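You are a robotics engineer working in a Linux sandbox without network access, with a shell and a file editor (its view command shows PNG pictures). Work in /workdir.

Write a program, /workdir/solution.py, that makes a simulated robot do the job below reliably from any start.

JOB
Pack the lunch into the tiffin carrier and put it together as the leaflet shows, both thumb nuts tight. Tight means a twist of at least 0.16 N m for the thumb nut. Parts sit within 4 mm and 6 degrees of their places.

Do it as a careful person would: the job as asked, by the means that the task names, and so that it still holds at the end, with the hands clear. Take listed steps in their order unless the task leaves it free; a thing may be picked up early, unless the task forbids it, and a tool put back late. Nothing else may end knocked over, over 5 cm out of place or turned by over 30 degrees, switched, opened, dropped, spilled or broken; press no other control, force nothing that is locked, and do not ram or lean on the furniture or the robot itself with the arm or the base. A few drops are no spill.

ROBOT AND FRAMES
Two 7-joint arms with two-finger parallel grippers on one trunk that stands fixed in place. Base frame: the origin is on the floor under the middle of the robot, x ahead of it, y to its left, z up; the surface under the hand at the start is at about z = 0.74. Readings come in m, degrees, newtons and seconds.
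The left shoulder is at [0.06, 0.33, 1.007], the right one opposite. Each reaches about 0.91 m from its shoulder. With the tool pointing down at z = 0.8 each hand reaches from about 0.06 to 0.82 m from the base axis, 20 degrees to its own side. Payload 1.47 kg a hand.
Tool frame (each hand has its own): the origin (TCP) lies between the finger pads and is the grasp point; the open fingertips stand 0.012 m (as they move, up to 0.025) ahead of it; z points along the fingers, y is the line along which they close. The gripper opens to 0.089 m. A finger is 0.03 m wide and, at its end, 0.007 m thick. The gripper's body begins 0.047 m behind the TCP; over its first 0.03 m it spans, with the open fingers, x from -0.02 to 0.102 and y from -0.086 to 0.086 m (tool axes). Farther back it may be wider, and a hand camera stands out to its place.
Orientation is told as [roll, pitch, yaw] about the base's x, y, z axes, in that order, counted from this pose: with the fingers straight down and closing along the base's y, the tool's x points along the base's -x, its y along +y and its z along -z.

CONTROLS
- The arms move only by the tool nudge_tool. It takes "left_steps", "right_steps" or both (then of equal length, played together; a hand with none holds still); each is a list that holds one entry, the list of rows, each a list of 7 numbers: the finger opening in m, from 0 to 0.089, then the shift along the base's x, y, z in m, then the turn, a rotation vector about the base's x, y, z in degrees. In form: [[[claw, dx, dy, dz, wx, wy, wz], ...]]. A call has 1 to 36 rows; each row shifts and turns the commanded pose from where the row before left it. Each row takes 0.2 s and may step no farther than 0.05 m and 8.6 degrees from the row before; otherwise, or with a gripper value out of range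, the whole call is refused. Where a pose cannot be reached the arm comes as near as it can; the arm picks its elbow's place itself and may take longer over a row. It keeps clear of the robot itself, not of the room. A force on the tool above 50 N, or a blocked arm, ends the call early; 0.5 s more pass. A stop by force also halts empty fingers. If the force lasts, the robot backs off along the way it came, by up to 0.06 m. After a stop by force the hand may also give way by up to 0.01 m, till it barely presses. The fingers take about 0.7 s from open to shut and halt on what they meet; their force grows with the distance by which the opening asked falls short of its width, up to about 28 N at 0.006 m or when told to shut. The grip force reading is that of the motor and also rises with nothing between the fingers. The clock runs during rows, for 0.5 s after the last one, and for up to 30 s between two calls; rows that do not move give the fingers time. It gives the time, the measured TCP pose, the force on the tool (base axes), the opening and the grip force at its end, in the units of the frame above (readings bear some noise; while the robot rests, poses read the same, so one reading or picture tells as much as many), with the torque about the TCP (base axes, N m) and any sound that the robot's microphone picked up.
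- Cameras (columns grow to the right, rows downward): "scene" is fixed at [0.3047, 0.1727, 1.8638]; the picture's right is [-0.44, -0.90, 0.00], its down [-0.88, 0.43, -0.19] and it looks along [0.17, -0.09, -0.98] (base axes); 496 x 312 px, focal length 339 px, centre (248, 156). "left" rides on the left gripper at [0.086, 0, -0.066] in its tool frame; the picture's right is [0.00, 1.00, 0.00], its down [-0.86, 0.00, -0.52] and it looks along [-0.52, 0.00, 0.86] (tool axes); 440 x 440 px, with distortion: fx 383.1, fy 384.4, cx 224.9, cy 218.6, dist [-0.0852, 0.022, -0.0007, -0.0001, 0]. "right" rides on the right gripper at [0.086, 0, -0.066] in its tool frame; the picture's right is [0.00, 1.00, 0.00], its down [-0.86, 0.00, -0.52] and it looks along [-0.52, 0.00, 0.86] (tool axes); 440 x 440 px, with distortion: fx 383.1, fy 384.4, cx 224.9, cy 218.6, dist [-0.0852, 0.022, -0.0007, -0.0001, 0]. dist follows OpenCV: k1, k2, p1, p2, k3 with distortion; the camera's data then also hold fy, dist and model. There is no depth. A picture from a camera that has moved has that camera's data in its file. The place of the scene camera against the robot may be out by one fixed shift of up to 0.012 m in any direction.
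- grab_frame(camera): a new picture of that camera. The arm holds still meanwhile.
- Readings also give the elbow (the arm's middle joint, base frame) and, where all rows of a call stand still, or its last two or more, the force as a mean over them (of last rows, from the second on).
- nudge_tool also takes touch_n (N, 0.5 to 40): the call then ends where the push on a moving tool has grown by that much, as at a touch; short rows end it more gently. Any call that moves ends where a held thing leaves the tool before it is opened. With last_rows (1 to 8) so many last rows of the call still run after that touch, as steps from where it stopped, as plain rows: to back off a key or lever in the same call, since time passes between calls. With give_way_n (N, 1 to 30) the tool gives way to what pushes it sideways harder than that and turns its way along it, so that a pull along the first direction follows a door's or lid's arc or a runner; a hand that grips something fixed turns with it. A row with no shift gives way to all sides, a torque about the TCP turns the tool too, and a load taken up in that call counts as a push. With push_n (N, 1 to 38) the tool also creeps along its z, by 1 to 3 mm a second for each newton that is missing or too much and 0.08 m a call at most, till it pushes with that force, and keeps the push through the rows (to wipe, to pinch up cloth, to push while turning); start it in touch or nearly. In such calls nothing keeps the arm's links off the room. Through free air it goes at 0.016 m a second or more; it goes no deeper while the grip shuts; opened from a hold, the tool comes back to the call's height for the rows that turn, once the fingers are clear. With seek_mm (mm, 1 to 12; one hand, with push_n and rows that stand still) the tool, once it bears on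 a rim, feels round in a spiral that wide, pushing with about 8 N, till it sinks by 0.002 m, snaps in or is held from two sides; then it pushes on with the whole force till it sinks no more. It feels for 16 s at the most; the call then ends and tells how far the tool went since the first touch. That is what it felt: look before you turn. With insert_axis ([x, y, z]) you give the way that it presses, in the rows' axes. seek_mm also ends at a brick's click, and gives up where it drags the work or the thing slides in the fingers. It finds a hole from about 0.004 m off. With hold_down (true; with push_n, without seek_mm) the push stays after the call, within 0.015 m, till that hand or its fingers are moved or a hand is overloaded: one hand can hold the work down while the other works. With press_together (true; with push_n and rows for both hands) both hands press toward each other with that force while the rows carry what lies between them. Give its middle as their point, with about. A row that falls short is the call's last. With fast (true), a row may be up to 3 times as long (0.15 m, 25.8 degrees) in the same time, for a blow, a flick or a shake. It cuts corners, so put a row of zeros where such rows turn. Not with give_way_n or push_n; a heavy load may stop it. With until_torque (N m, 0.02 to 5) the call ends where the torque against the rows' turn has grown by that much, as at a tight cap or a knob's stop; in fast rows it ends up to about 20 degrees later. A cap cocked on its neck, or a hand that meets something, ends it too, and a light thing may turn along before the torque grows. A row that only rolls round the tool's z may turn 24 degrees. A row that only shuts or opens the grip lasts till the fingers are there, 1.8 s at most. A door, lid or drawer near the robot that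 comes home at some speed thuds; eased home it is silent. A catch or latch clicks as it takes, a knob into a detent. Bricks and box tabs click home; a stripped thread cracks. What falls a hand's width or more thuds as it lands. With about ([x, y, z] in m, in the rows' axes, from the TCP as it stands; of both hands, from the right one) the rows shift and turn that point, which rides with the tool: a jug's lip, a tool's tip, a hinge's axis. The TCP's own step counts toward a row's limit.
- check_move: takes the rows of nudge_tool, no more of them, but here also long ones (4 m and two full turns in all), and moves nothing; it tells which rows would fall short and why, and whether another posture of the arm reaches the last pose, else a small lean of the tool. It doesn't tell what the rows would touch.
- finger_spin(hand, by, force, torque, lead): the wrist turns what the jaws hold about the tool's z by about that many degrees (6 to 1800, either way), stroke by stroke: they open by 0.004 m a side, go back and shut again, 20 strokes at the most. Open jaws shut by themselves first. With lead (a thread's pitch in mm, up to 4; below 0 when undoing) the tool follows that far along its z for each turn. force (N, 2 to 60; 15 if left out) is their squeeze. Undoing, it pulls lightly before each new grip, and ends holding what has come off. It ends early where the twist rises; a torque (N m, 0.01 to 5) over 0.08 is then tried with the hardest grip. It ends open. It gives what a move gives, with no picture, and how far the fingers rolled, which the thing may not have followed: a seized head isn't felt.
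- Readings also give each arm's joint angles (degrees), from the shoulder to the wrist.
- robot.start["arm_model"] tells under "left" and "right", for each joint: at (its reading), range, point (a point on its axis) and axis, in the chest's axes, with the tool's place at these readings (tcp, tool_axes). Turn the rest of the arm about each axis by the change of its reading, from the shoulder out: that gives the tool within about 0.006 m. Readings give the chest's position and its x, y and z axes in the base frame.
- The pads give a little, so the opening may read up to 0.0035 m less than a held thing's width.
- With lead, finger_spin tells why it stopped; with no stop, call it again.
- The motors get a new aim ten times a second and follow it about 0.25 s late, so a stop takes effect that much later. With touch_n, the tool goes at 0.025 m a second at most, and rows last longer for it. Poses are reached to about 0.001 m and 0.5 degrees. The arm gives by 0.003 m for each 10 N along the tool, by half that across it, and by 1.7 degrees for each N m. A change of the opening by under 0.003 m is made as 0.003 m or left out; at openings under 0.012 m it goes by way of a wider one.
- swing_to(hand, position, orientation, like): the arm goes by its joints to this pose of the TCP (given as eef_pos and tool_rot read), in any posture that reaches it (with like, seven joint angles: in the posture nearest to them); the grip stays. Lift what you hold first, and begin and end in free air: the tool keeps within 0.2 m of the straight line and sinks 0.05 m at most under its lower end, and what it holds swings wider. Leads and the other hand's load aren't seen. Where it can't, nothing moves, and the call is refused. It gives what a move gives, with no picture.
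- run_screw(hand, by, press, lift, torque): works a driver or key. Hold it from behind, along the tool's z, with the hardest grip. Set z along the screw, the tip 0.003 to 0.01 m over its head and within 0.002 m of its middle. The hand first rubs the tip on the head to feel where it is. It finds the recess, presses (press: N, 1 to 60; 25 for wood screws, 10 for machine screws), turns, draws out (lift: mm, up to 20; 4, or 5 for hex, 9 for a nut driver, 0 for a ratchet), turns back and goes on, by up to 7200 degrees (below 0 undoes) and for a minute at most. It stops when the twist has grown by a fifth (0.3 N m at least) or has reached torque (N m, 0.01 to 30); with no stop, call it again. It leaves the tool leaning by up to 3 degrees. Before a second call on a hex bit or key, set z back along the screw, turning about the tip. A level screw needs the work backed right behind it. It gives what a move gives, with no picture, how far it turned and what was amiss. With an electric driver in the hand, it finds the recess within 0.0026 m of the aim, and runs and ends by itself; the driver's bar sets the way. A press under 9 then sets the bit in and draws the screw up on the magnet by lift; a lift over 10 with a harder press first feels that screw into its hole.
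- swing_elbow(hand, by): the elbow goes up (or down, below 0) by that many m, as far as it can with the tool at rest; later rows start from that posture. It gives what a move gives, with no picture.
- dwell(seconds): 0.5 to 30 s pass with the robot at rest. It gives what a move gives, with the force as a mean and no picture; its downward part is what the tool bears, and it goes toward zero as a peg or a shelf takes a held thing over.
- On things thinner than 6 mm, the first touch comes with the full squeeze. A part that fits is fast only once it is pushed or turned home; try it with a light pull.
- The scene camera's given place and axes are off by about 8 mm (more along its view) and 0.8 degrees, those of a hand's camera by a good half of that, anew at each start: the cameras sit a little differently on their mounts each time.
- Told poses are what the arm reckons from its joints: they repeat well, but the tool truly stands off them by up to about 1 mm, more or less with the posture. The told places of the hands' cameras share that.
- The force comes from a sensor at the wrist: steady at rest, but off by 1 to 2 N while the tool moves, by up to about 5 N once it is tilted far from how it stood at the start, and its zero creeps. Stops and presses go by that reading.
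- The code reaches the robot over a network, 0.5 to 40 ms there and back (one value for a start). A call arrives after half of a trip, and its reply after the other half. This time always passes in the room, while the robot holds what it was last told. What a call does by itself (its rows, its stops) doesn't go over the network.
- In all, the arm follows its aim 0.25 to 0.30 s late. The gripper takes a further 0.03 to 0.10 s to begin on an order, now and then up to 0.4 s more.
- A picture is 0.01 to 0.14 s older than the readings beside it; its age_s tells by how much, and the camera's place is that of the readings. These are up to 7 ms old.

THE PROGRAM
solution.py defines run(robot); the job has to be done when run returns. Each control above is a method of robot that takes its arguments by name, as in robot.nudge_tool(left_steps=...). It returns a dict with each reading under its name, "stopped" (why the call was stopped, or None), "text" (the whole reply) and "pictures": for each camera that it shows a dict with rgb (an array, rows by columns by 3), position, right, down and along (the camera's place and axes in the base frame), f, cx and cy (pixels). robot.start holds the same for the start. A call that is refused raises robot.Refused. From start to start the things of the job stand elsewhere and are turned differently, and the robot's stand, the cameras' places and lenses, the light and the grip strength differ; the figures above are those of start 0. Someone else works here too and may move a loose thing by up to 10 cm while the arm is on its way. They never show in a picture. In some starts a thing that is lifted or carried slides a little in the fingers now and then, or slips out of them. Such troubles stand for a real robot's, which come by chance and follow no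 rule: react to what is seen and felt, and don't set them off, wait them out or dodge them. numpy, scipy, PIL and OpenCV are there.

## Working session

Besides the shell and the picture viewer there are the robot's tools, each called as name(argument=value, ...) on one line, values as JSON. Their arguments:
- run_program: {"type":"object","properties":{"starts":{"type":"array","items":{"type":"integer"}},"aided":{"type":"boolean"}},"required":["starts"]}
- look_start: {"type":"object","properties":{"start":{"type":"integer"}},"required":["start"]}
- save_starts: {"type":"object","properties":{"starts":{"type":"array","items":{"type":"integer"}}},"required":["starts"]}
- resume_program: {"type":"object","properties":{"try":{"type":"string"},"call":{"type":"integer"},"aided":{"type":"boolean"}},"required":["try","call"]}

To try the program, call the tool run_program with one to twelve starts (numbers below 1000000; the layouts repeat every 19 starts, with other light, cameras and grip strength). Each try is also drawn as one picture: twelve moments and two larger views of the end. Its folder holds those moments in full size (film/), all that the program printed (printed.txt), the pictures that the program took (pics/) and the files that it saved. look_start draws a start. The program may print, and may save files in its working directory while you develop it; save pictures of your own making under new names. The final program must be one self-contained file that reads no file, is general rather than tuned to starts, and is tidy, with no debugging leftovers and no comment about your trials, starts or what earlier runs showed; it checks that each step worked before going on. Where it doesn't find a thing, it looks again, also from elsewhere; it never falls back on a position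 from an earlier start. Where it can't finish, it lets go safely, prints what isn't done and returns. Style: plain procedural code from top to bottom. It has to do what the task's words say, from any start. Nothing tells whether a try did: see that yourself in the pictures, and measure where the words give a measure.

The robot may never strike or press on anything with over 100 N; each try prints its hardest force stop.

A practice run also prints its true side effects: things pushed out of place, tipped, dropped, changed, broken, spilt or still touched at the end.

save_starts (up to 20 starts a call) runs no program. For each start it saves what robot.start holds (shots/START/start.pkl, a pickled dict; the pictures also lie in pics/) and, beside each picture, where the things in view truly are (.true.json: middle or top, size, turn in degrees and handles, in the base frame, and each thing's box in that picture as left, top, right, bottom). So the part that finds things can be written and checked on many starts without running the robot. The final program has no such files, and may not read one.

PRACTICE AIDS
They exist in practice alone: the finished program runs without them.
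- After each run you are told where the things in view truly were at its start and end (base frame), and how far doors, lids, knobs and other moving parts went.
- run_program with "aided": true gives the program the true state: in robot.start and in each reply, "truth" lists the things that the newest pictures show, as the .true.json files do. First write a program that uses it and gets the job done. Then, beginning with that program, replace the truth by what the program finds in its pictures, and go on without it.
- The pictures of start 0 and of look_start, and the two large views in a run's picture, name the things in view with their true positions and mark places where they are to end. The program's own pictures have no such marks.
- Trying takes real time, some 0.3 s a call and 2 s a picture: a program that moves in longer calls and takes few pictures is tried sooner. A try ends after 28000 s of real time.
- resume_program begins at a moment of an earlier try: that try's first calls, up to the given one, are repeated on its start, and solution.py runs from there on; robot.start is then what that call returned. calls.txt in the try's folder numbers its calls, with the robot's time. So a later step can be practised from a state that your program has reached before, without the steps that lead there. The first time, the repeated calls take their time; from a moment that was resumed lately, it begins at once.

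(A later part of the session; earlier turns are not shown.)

View /workdir/v/food_all.png

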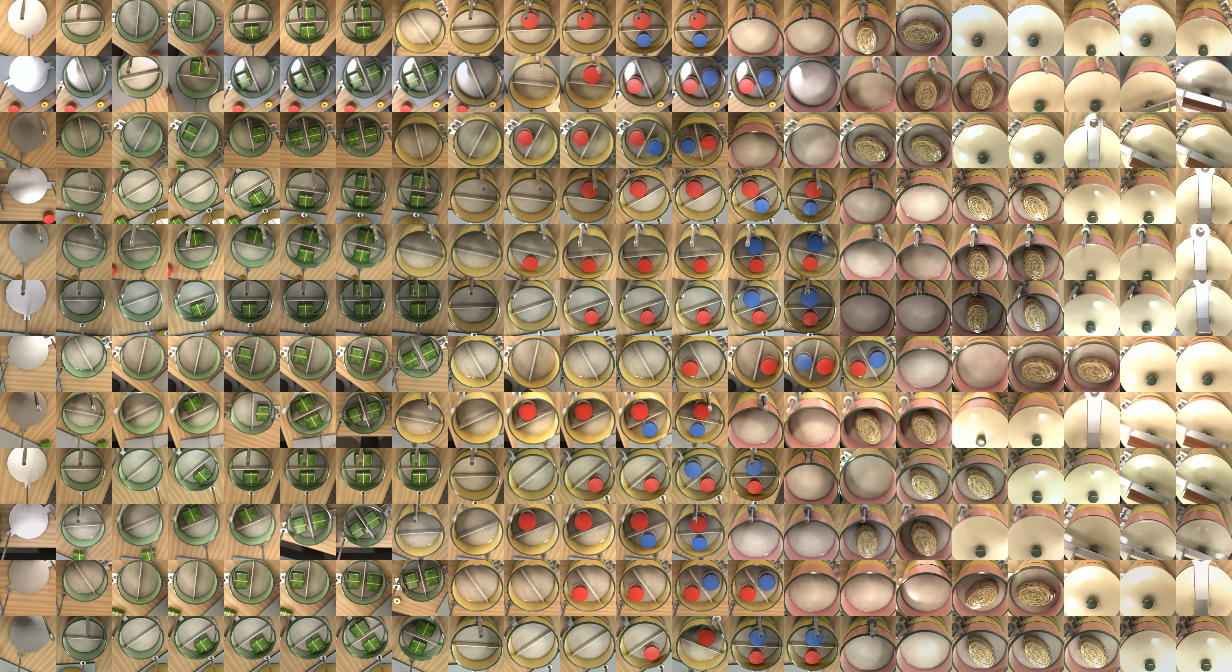

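```bash
cd /workdir && cat > t_nuts.py <<'E'
import glob, os, cv2, numpy as np
ims=[]
for s in range(112,124):
    fs=sorted([f for f in glob.glob(f'runs/068_start{s}/pics/*.png') if 'scene' not in f],key=lambda f:int(os.path.basename(f).split('_')[0]))
    im=cv2.resize(cv2.imread(fs[-2]),(360,360),interpolation=cv2.INTER_AREA)
    cv2.putText(im,str(s),(4,18),0,0.6,(0,255,255),2); ims.append(im)
cv2.imwrite('v/nuts.png',np.vstack([np.hstack(ims[i:i+4]) for i in (0,4,8)]))
E
python t_nuts.py; cmp solution.py runs/068_start123/solution.py && echo same; grep -h -c "slipped" runs/068_*/printed.txt | tr '\n' ' '; echo; cat runs/068_*/printed.txt | sort | uniq -c
```

```text
same
3 0 1 0 0 0 2 1 2 0 0 0 
      1 No near view: the right camera cannot be brought to see [ 0.67 -0.73  0.76].
      1 No near view: the right camera cannot be brought to see [ 0.75 -0.73  0.76].
      1 Setback: not found: red pot.
      2 Setback: the frame slipped out of the fingers.
      1 Setback: the green tier slipped out of the fingers.
      2 Setback: the handle slipped out of the fingers.
      1 Setback: the nut 1 does not go onto the rods.
      3 Setback: the nut 2 slipped out of the fingers.
      1 Setback: the yellow tier slipped out of the fingers.
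     12 The carrier is packed and both nuts are tight.
```

View /workdir/v/nuts.png

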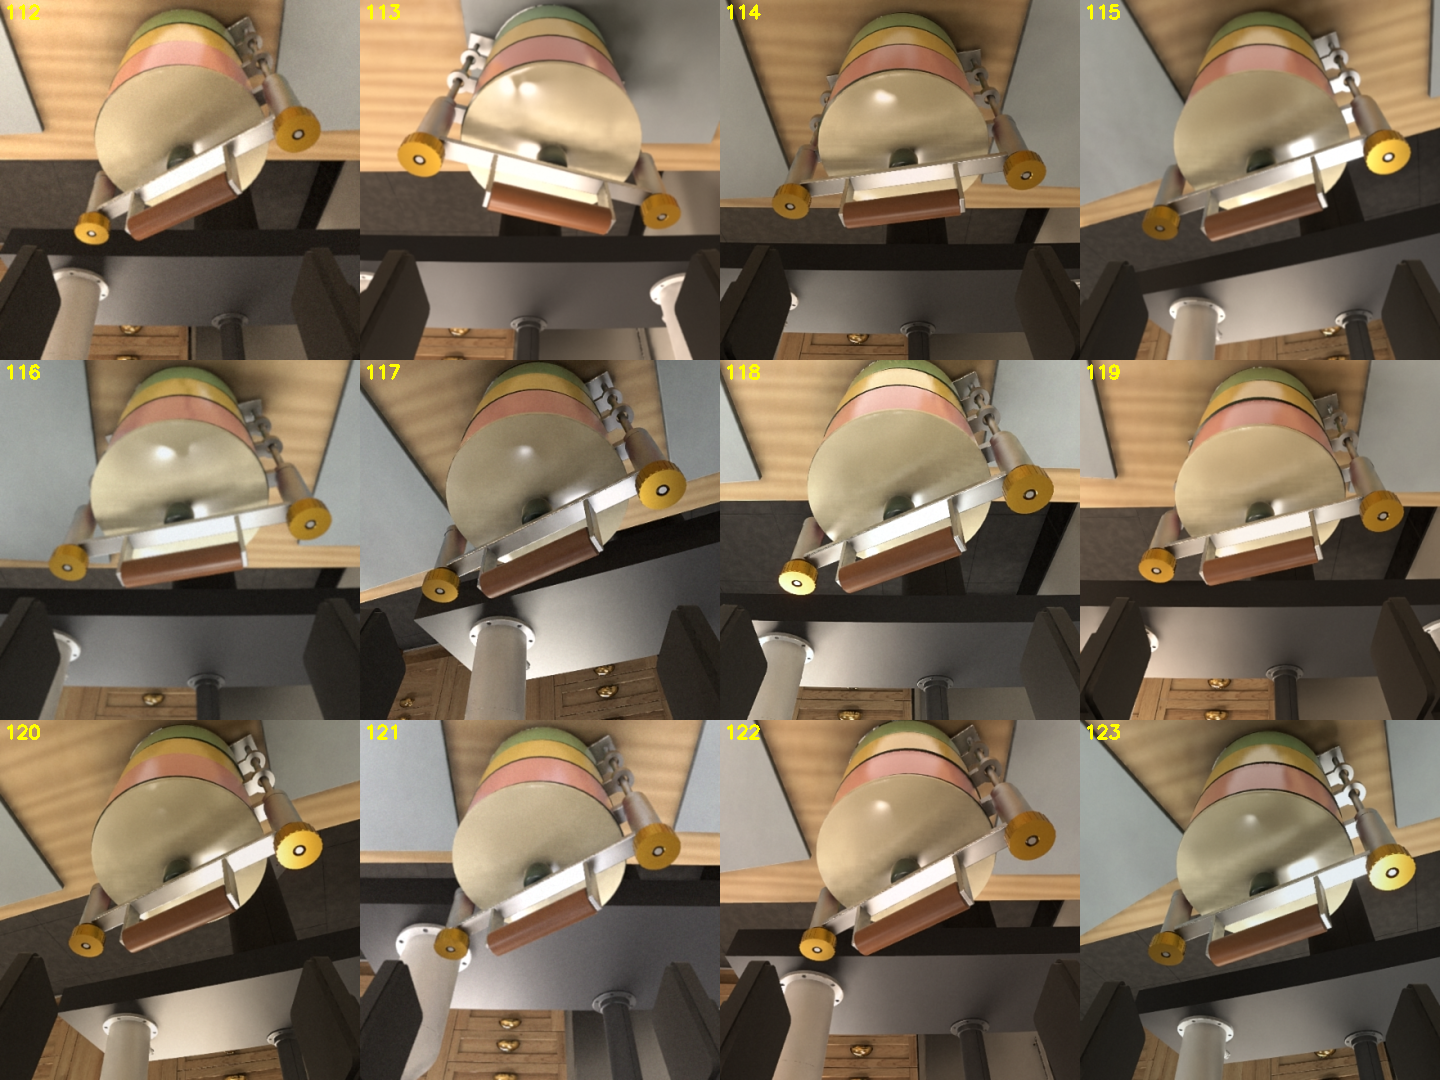

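run_program(starts=[124,125,126,127,128,129,130], aided=false)

```text
start 124: the program ran to its end; ended at 2165 s after 1515 calls; force stops 0; side effects: none; picture: runs/069_start124/film.png
truly, at the start (base frame, m): tiffin frame middle [0.546, 0.118, 0.838], turned -79.0 degrees; green tier middle [0.467, 0.492, 0.776], turned 178.0 degrees; yellow tier middle [0.461, 0.338, 0.776], turned 178.0 degrees; pink tier middle [0.666, 0.463, 0.776], turned -121.0 degrees; sticky rice parcel middle [0.699, 0.056, 0.754], turned -20.0 degrees; dressing pot middle [0.373, -0.278, 0.761], turned 165.0 degrees; sticky rice parcel middle [0.421, 0.122, 0.754], turned -39.0 degrees; peanut pot middle [0.454, -0.062, 0.765], turned 73.0 degrees; noodle salad helping middle [0.522, -0.084, 0.765], turned 90.0 degrees; tiffin lid middle [0.56, -0.23, 0.764], turned 90.0 degrees; carrying handle middle [0.665, -0.13, 0.788], turned 90.0 degrees; thumb nut middle [0.371, -0.012, 0.747], turned -179.0 degrees; thumb nut middle [0.439, 0.044, 0.747], turned 165.0 degrees; lunch board middle [0.54, -0.16, 0.745], turned -90.0 degrees; tier board middle [0.544, 0.411, 0.745], turned -92.0 degrees
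truly, at the end (base frame, m): tiffin frame middle [0.562, 0.086, 0.838], turned -64.0 degrees; green tier middle [0.563, 0.087, 0.771], turned 116.0 degrees; yellow tier middle [0.563, 0.087, 0.819], turned 116.0 degrees; pink tier middle [0.562, 0.087, 0.867], turned 116.0 degrees; tiffin lid middle [0.562, 0.086, 0.901], turned 101.0 degrees; carrying handle middle [0.563, 0.087, 0.921], turned 116.0 degrees; thumb nut middle [0.595, 0.016, 0.93], turned 131.0 degrees; thumb nut middle [0.529, 0.155, 0.93], turned -79.0 degrees; tier board middle [0.544, 0.411, 0.745], turned -92.0 degrees
Setback: the red pot slipped out of the fingers.
Setback: the noodles slipped out of the fingers.
The carrier is packed and both nuts are tight.

start 125: the program ran to its end; ended at 1907 s after 1270 calls; force stops 0; side effects: none; picture: runs/069_start125/film.png
truly, at the start (base frame, m): tiffin frame middle [0.662, 0.07, 0.838], turned 7.0 degrees; green tier middle [0.491, 0.379, 0.776], turned 78.0 degrees; yellow tier middle [0.448, 0.122, 0.771], turned -95.0 degrees; pink tier middle [0.753, 0.38, 0.776], turned 64.0 degrees; sticky rice parcel middle [0.426, -0.067, 0.754], turned -126.0 degrees; dressing pot middle [0.496, -0.122, 0.765], turned 166.0 degrees; sticky rice parcel middle [0.464, -0.401, 0.764], turned 94.0 degrees; peanut pot middle [0.423, -0.308, 0.76], turned -177.0 degrees; noodle salad helping middle [0.601, -0.204, 0.765], turned -25.0 degrees; tiffin lid middle [0.6, -0.339, 0.764], turned 178.0 degrees; carrying handle middle [0.715, -0.23, 0.788], turned 90.0 degrees; thumb nut middle [0.793, -0.192, 0.747], turned -6.0 degrees; thumb nut middle [0.416, -0.216, 0.747], turned 147.0 degrees; tier board middle [0.596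, 0.327, 0.745], turned -89.0 degrees; lunch board middle [0.59, -0.26, 0.745], turned -90.0 degrees
truly, at the end (base frame, m): tiffin frame middle [0.564, 0.002, 0.838], turned 84.0 degrees; green tier middle [0.564, 0.002, 0.771], turned 83.0 degrees; yellow tier middle [0.565, 0.002, 0.819], turned -96.0 degrees; pink tier middle [0.565, 0.003, 0.867], turned -96.0 degrees; tiffin lid middle [0.565, 0.004, 0.901], turned -158.0 degrees; carrying handle middle [0.564, 0.003, 0.921], turned 84.0 degrees; thumb nut middle [0.555, -0.074, 0.93], turned -16.0 degrees; thumb nut middle [0.572, 0.079, 0.93], turned 140.0 degrees; tier board middle [0.596, 0.327, 0.745], turned -89.0 degrees
The carrier is packed and both nuts are tight.

start 126: the program ran to its end; ended at 2055 s after 1415 calls; force stops 0; side effects: none; picture: runs/069_start126/film.png
truly, at the start (base frame, m): tiffin frame middle [0.625, 0.17, 0.838], turned -90.0 degrees; green tier middle [0.504, 0.527, 0.776], turned 179.0 degrees; yellow tier middle [0.448, 0.25, 0.771], turned -91.0 degrees; pink tier middle [0.682, 0.446, 0.776], turned 89.0 degrees; sticky rice parcel middle [0.42, -0.143, 0.76], turned 94.0 degrees; dressing pot middle [0.485, -0.052, 0.765], turned 104.0 degrees; sticky rice parcel middle [0.519, 0.096, 0.754], turned -81.0 degrees; peanut pot middle [0.407, -0.235, 0.755], turned -101.0 degrees; noodle salad helping middle [0.57, -0.015, 0.765], turned 90.0 degrees; tiffin lid middle [0.593, -0.2, 0.764], turned 73.0 degrees; carrying handle middle [0.715, -0.08, 0.788], turned 90.0 degrees; thumb nut middle [0.728, 0.235, 0.747], turned 124.0 degrees; thumb nut middle [0.727, 0.076, 0.747], turned -152.0 degrees; lunch board middle [0.59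, -0.11, 0.745], turned -90.0 degrees; tier board middle [0.582, 0.448, 0.745], turned -91.0 degrees
truly, at the end (base frame, m): tiffin frame middle [0.529, -0.044, 0.848], turned -108.0 degrees; green tier middle [0.529, -0.043, 0.781], turned 72.0 degrees; yellow tier middle [0.529, -0.044, 0.829], turned -108.0 degrees; pink tier middle [0.528, -0.043, 0.877], turned 72.0 degrees; tiffin lid middle [0.528, -0.043, 0.911], turned 98.0 degrees; carrying handle middle [0.528, -0.044, 0.931], turned 72.0 degrees; thumb nut middle [0.505, -0.117, 0.94], turned 67.0 degrees; thumb nut middle [0.552, 0.029, 0.94], turned 150.0 degrees; tier board middle [0.582, 0.448, 0.745], turned -91.0 degrees
The carrier is packed and both nuts are tight.

start 127: the program ran to its end; ended at 1887 s after 1252 calls; force stops 0; side effects: none; picture: runs/069_start127/film.png
truly, at the start (base frame, m): tiffin frame middle [0.639, 0.05, 0.838], turned -176.0 degrees; green tier middle [0.541, 0.409, 0.776], turned 4.0 degrees; yellow tier middle [0.567, 0.231, 0.776], turned -180.0 degrees; pink tier middle [0.761, 0.254, 0.776], turned 72.0 degrees; sticky rice parcel middle [0.466, -0.137, 0.76], turned -57.0 degrees; dressing pot middle [0.665, -0.071, 0.755], turned 48.0 degrees; sticky rice parcel middle [0.703, -0.174, 0.764], turned -70.0 degrees; peanut pot middle [0.524, -0.397, 0.765], turned 0.0 degrees; noodle salad helping middle [0.62, -0.165, 0.765], turned 90.0 degrees; tiffin lid middle [0.66, -0.33, 0.764], turned 90.0 degrees; carrying handle middle [0.765, -0.23, 0.788], turned 90.0 degrees; thumb nut middle [0.603, -0.442, 0.747], turned 121.0 degrees; thumb nut middle [0.759, 0.12, 0.747], turned -180.0 degrees; tier board middle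 [0.647, 0.308, 0.745], turned -90.0 degrees; lunch board middle [0.64, -0.26, 0.745], turned -90.0 degrees
truly, at the end (base frame, m): tiffin frame middle [0.561, 0.019, 0.838], turned -86.0 degrees; green tier middle [0.561, 0.018, 0.771], turned -87.0 degrees; yellow tier middle [0.562, 0.019, 0.819], turned 94.0 degrees; pink tier middle [0.561, 0.019, 0.867], turned -86.0 degrees; tiffin lid middle [0.562, 0.019, 0.901], turned 124.0 degrees; carrying handle middle [0.561, 0.019, 0.921], turned 94.0 degrees; thumb nut middle [0.566, -0.058, 0.93], turned 95.0 degrees; thumb nut middle [0.556, 0.095, 0.93], turned 153.0 degrees
The carrier is packed and both nuts are tight.

start 128: the program ran to its end; ended at 1931 s after 1295 calls; force stops 0; side effects: none; picture: runs/069_start128/film.png
truly, at the start (base frame, m): tiffin frame middle [0.563, 0.007, 0.838], turned -91.0 degrees; green tier middle [0.467, 0.409, 0.776], turned -80.0 degrees; yellow tier middle [0.489, 0.206, 0.776], turned -88.0 degrees; pink tier middle [0.688, 0.375, 0.776], turned 147.0 degrees; sticky rice parcel middle [0.697, -0.097, 0.754], turned -107.0 degrees; dressing pot middle [0.378, -0.274, 0.765], turned 178.0 degrees; sticky rice parcel middle [0.422, -0.211, 0.764], turned 91.0 degrees; peanut pot middle [0.403, -0.389, 0.765], turned -151.0 degrees; noodle salad helping middle [0.529, -0.156, 0.765], turned -107.0 degrees; tiffin lid middle [0.542, -0.294, 0.764], turned -91.0 degrees; carrying handle middle [0.652, -0.236, 0.788], turned 87.0 degrees; thumb nut middle [0.717, -0.185, 0.747], turned -43.0 degrees; thumb nut middle [0.434, -0.049, 0.747], turned 110.0 degrees; tier board middle [0.55, 0.3, 0.745], turned -90.0 degrees; lunch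 board middle [0.525, -0.261, 0.745], turned -93.0 degrees
truly, at the end (base frame, m): tiffin frame middle [0.563, 0.01, 0.838], turned -92.0 degrees; green tier middle [0.562, 0.009, 0.771], turned -92.0 degrees; yellow tier middle [0.563, 0.01, 0.819], turned -92.0 degrees; pink tier middle [0.562, 0.011, 0.867], turned 88.0 degrees; tiffin lid middle [0.562, 0.01, 0.901], turned -62.0 degrees; carrying handle middle [0.563, 0.011, 0.921], turned 88.0 degrees; thumb nut middle [0.565, 0.087, 0.93], turned -47.0 degrees; thumb nut middle [0.56, -0.067, 0.93], turned 86.0 degrees; tier board middle [0.55, 0.3, 0.745], turned -90.0 degrees
The carrier is packed and both nuts are tight.

start 129: the program ran to its end; ended at 2416 s after 1724 calls; force stops 0; side effects: none; picture: runs/069_start129/film.png
truly, at the start (base frame, m): tiffin frame middle [0.502, 0.142, 0.838], turned 86.0 degrees; green tier middle [0.32, 0.508, 0.776], turned -157.0 degrees; yellow tier middle [0.308, 0.134, 0.766], turned 91.0 degrees; pink tier middle [0.638, 0.45, 0.774], turned 48.0 degrees; sticky rice parcel middle [0.339, -0.288, 0.764], turned 107.0 degrees; dressing pot middle [0.258, -0.023, 0.755], turned 9.0 degrees; sticky rice parcel middle [0.62, -0.094, 0.754], turned 175.0 degrees; peanut pot middle [0.262, -0.237, 0.755], turned -93.0 degrees; noodle salad helping middle [0.416, -0.109, 0.765], turned -89.0 degrees; tiffin lid middle [0.46, -0.23, 0.764], turned 90.0 degrees; carrying handle middle [0.565, -0.13, 0.788], turned 90.0 degrees; thumb nut middle [0.544, 0.272, 0.757], turned -55.0 degrees; thumb nut middle [0.441, 0.014, 0.747], turned 36.0 degrees; lunch board middle [0.44, -0.16, 0.745], turned -90.0 degrees; tier board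 middle [0.45, 0.4, 0.745], turned -90.0 degrees; tiffin leaflet middle [0.782, 0.081, 0.873], turned -93.0 degrees
truly, at the end (base frame, m): tiffin frame middle [0.482, 0.13, 0.838], turned 122.0 degrees; green tier middle [0.481, 0.129, 0.771], turned 121.0 degrees; yellow tier middle [0.482, 0.13, 0.819], turned 122.0 degrees; pink tier middle [0.482, 0.131, 0.867], turned -59.0 degrees; tiffin lid middle [0.482, 0.132, 0.901], turned 106.0 degrees; carrying handle middle [0.481, 0.13, 0.921], turned 121.0 degrees; thumb nut middle [0.441, 0.195, 0.93], turned -104.0 degrees; thumb nut middle [0.522, 0.064, 0.93], turned -37.0 degrees; tier board middle [0.45, 0.4, 0.745], turned -90.0 degrees
Setback: the pink tier slipped out of the fingers.
Setback: the pink tier slipped out of the fingers.
Setback: the nut 1 slipped out of the fingers.
The carrier is packed and both nuts are tight.

start 130: the program ran to its end; ended at 1976 s after 1359 calls; force stops 0; side effects: none; picture: runs/069_start130/film.png
truly, at the start (base frame, m): tiffin frame middle [0.618, 0.043, 0.838], turned -94.0 degrees; green tier middle [0.518, 0.406, 0.776], turned 178.0 degrees; yellow tier middle [0.539, 0.265, 0.776], turned 177.0 degrees; pink tier middle [0.767, 0.376, 0.776], turned 35.0 degrees; sticky rice parcel middle [0.424, -0.364, 0.759], turned -166.0 degrees; dressing pot middle [0.433, -0.286, 0.761], turned 7.0 degrees; sticky rice parcel middle [0.49, 0.092, 0.754], turned -47.0 degrees; peanut pot middle [0.424, -0.118, 0.755], turned -114.0 degrees; noodle salad helping middle [0.58, -0.163, 0.765], turned 89.0 degrees; tiffin lid middle [0.618, -0.328, 0.764], turned 89.0 degrees; carrying handle middle [0.724, -0.23, 0.788], turned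 89.0 degrees; thumb nut middle [0.421, -0.22, 0.747], turned 24.0 degrees; thumb nut middle [0.668, -0.141, 0.757], turned 68.0 degrees; lunch board middle [0.599, -0.258, 0.745], turned -91.0 degrees; tier board middle [0.623, 0.338, 0.745], turned -93.0 degrees
truly, at the end (base frame, m): tiffin frame middle [0.527, 0.005, 0.838], turned -90.0 degrees; green tier middle [0.526, 0.004, 0.771], turned 90.0 degrees; yellow tier middle [0.528, 0.005, 0.819], turned 90.0 degrees; pink tier middle [0.527, 0.006, 0.867], turned 90.0 degrees; tiffin lid middle [0.527, 0.006, 0.901], turned 117.0 degrees; carrying handle middle [0.527, 0.006, 0.921], turned 90.0 degrees; thumb nut middle [0.527, -0.072, 0.93], turned 16.0 degrees; thumb nut middle [0.527, 0.082, 0.93], turned 65.0 degrees
The carrier is packed and both nuts are tight.
```

```bash
cd /workdir && sed -e 's/068_start/069_start/' -e 's/^ends=.*/ends={124:(0.562,0.086,0.74),125:(0.564,0.002,0.74),126:(0.529,-0.044,0.75),127:(0.561,0.019,0.74),128:(0.563,0.01,0.74),129:(0.482,0.13,0.74),130:(0.527,0.005,0.74)}/' t_food.py > t_food2.py && python t_food2.py && python - <<'E'
import glob, os, cv2, numpy as np
ims=[]
for s in range(124,131):
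    fs=sorted([f for f in glob.glob(f'runs/069_start{s}/pics/*.png') if 'scene' not in f],key=lambda f:int(os.path.basename(f).split('_')[0]))
    im=cv2.resize(cv2.imread(fs[-2]),(308,308),interpolation=cv2.INTER_AREA)
    cv2.putText(im,str(s),(4,18),0,0.6,(0,255,255),2); ims.append(im)
ims.append(ims[0]*0)
cv2.imwrite('v/check069.png',np.vstack([cv2.imread('v/food_all.png')]+[np.hstack(ims[i:i+4]) for i in (0,4)]))
E
cmp solution.py runs/069_start130/solution.py && cmp solution.py final_068.py && echo same; cat runs/06[89]_*/printed.txt | grep -c slipped; grep -l slipped runs/06[89]_*/printed.txt | wc -l
```

```text
124 32
125 31
126 30
127 29
128 29
129 37
130 29
same
14
7
```

View /workdir/v/check069.png

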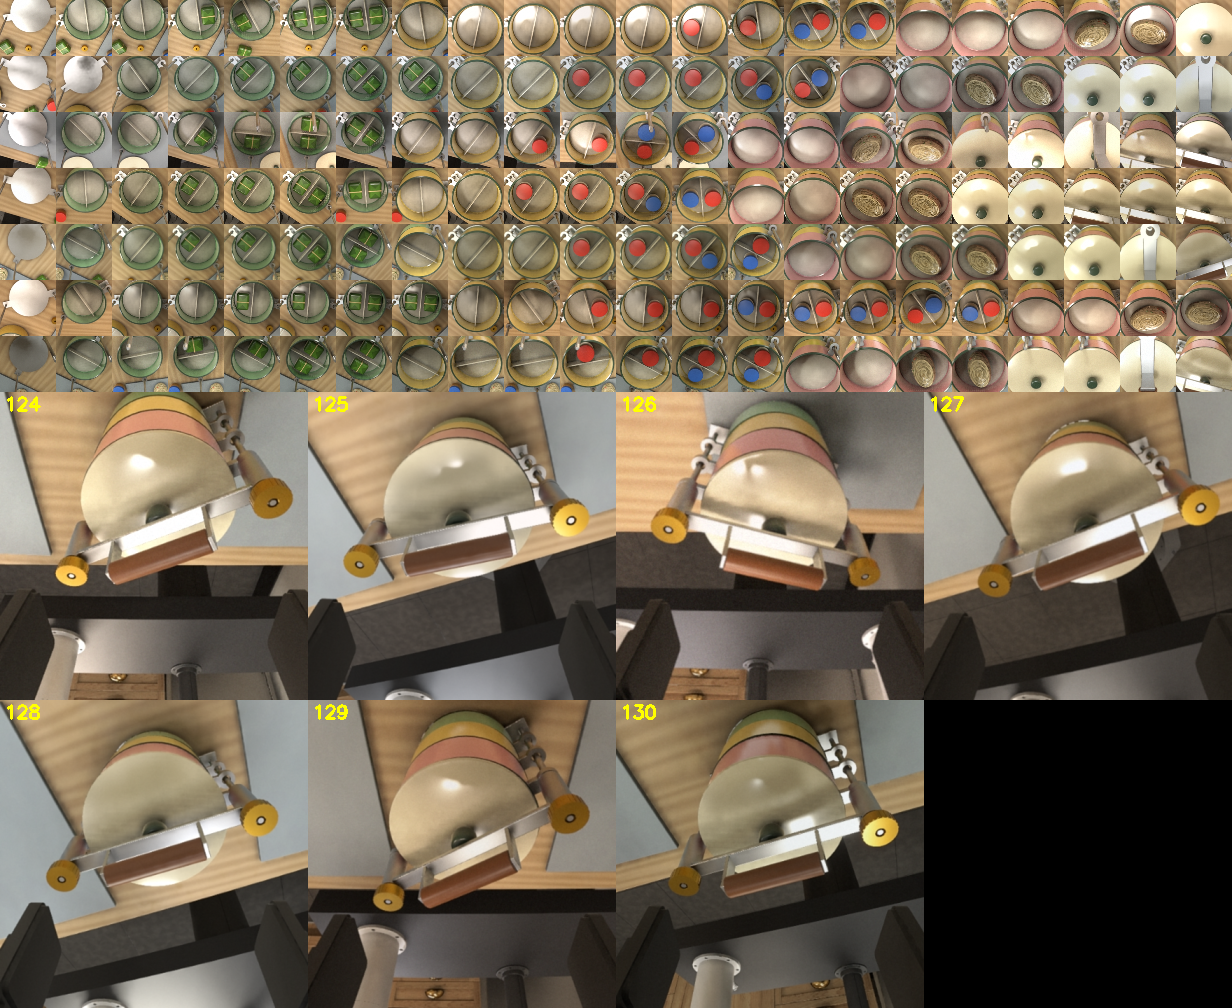

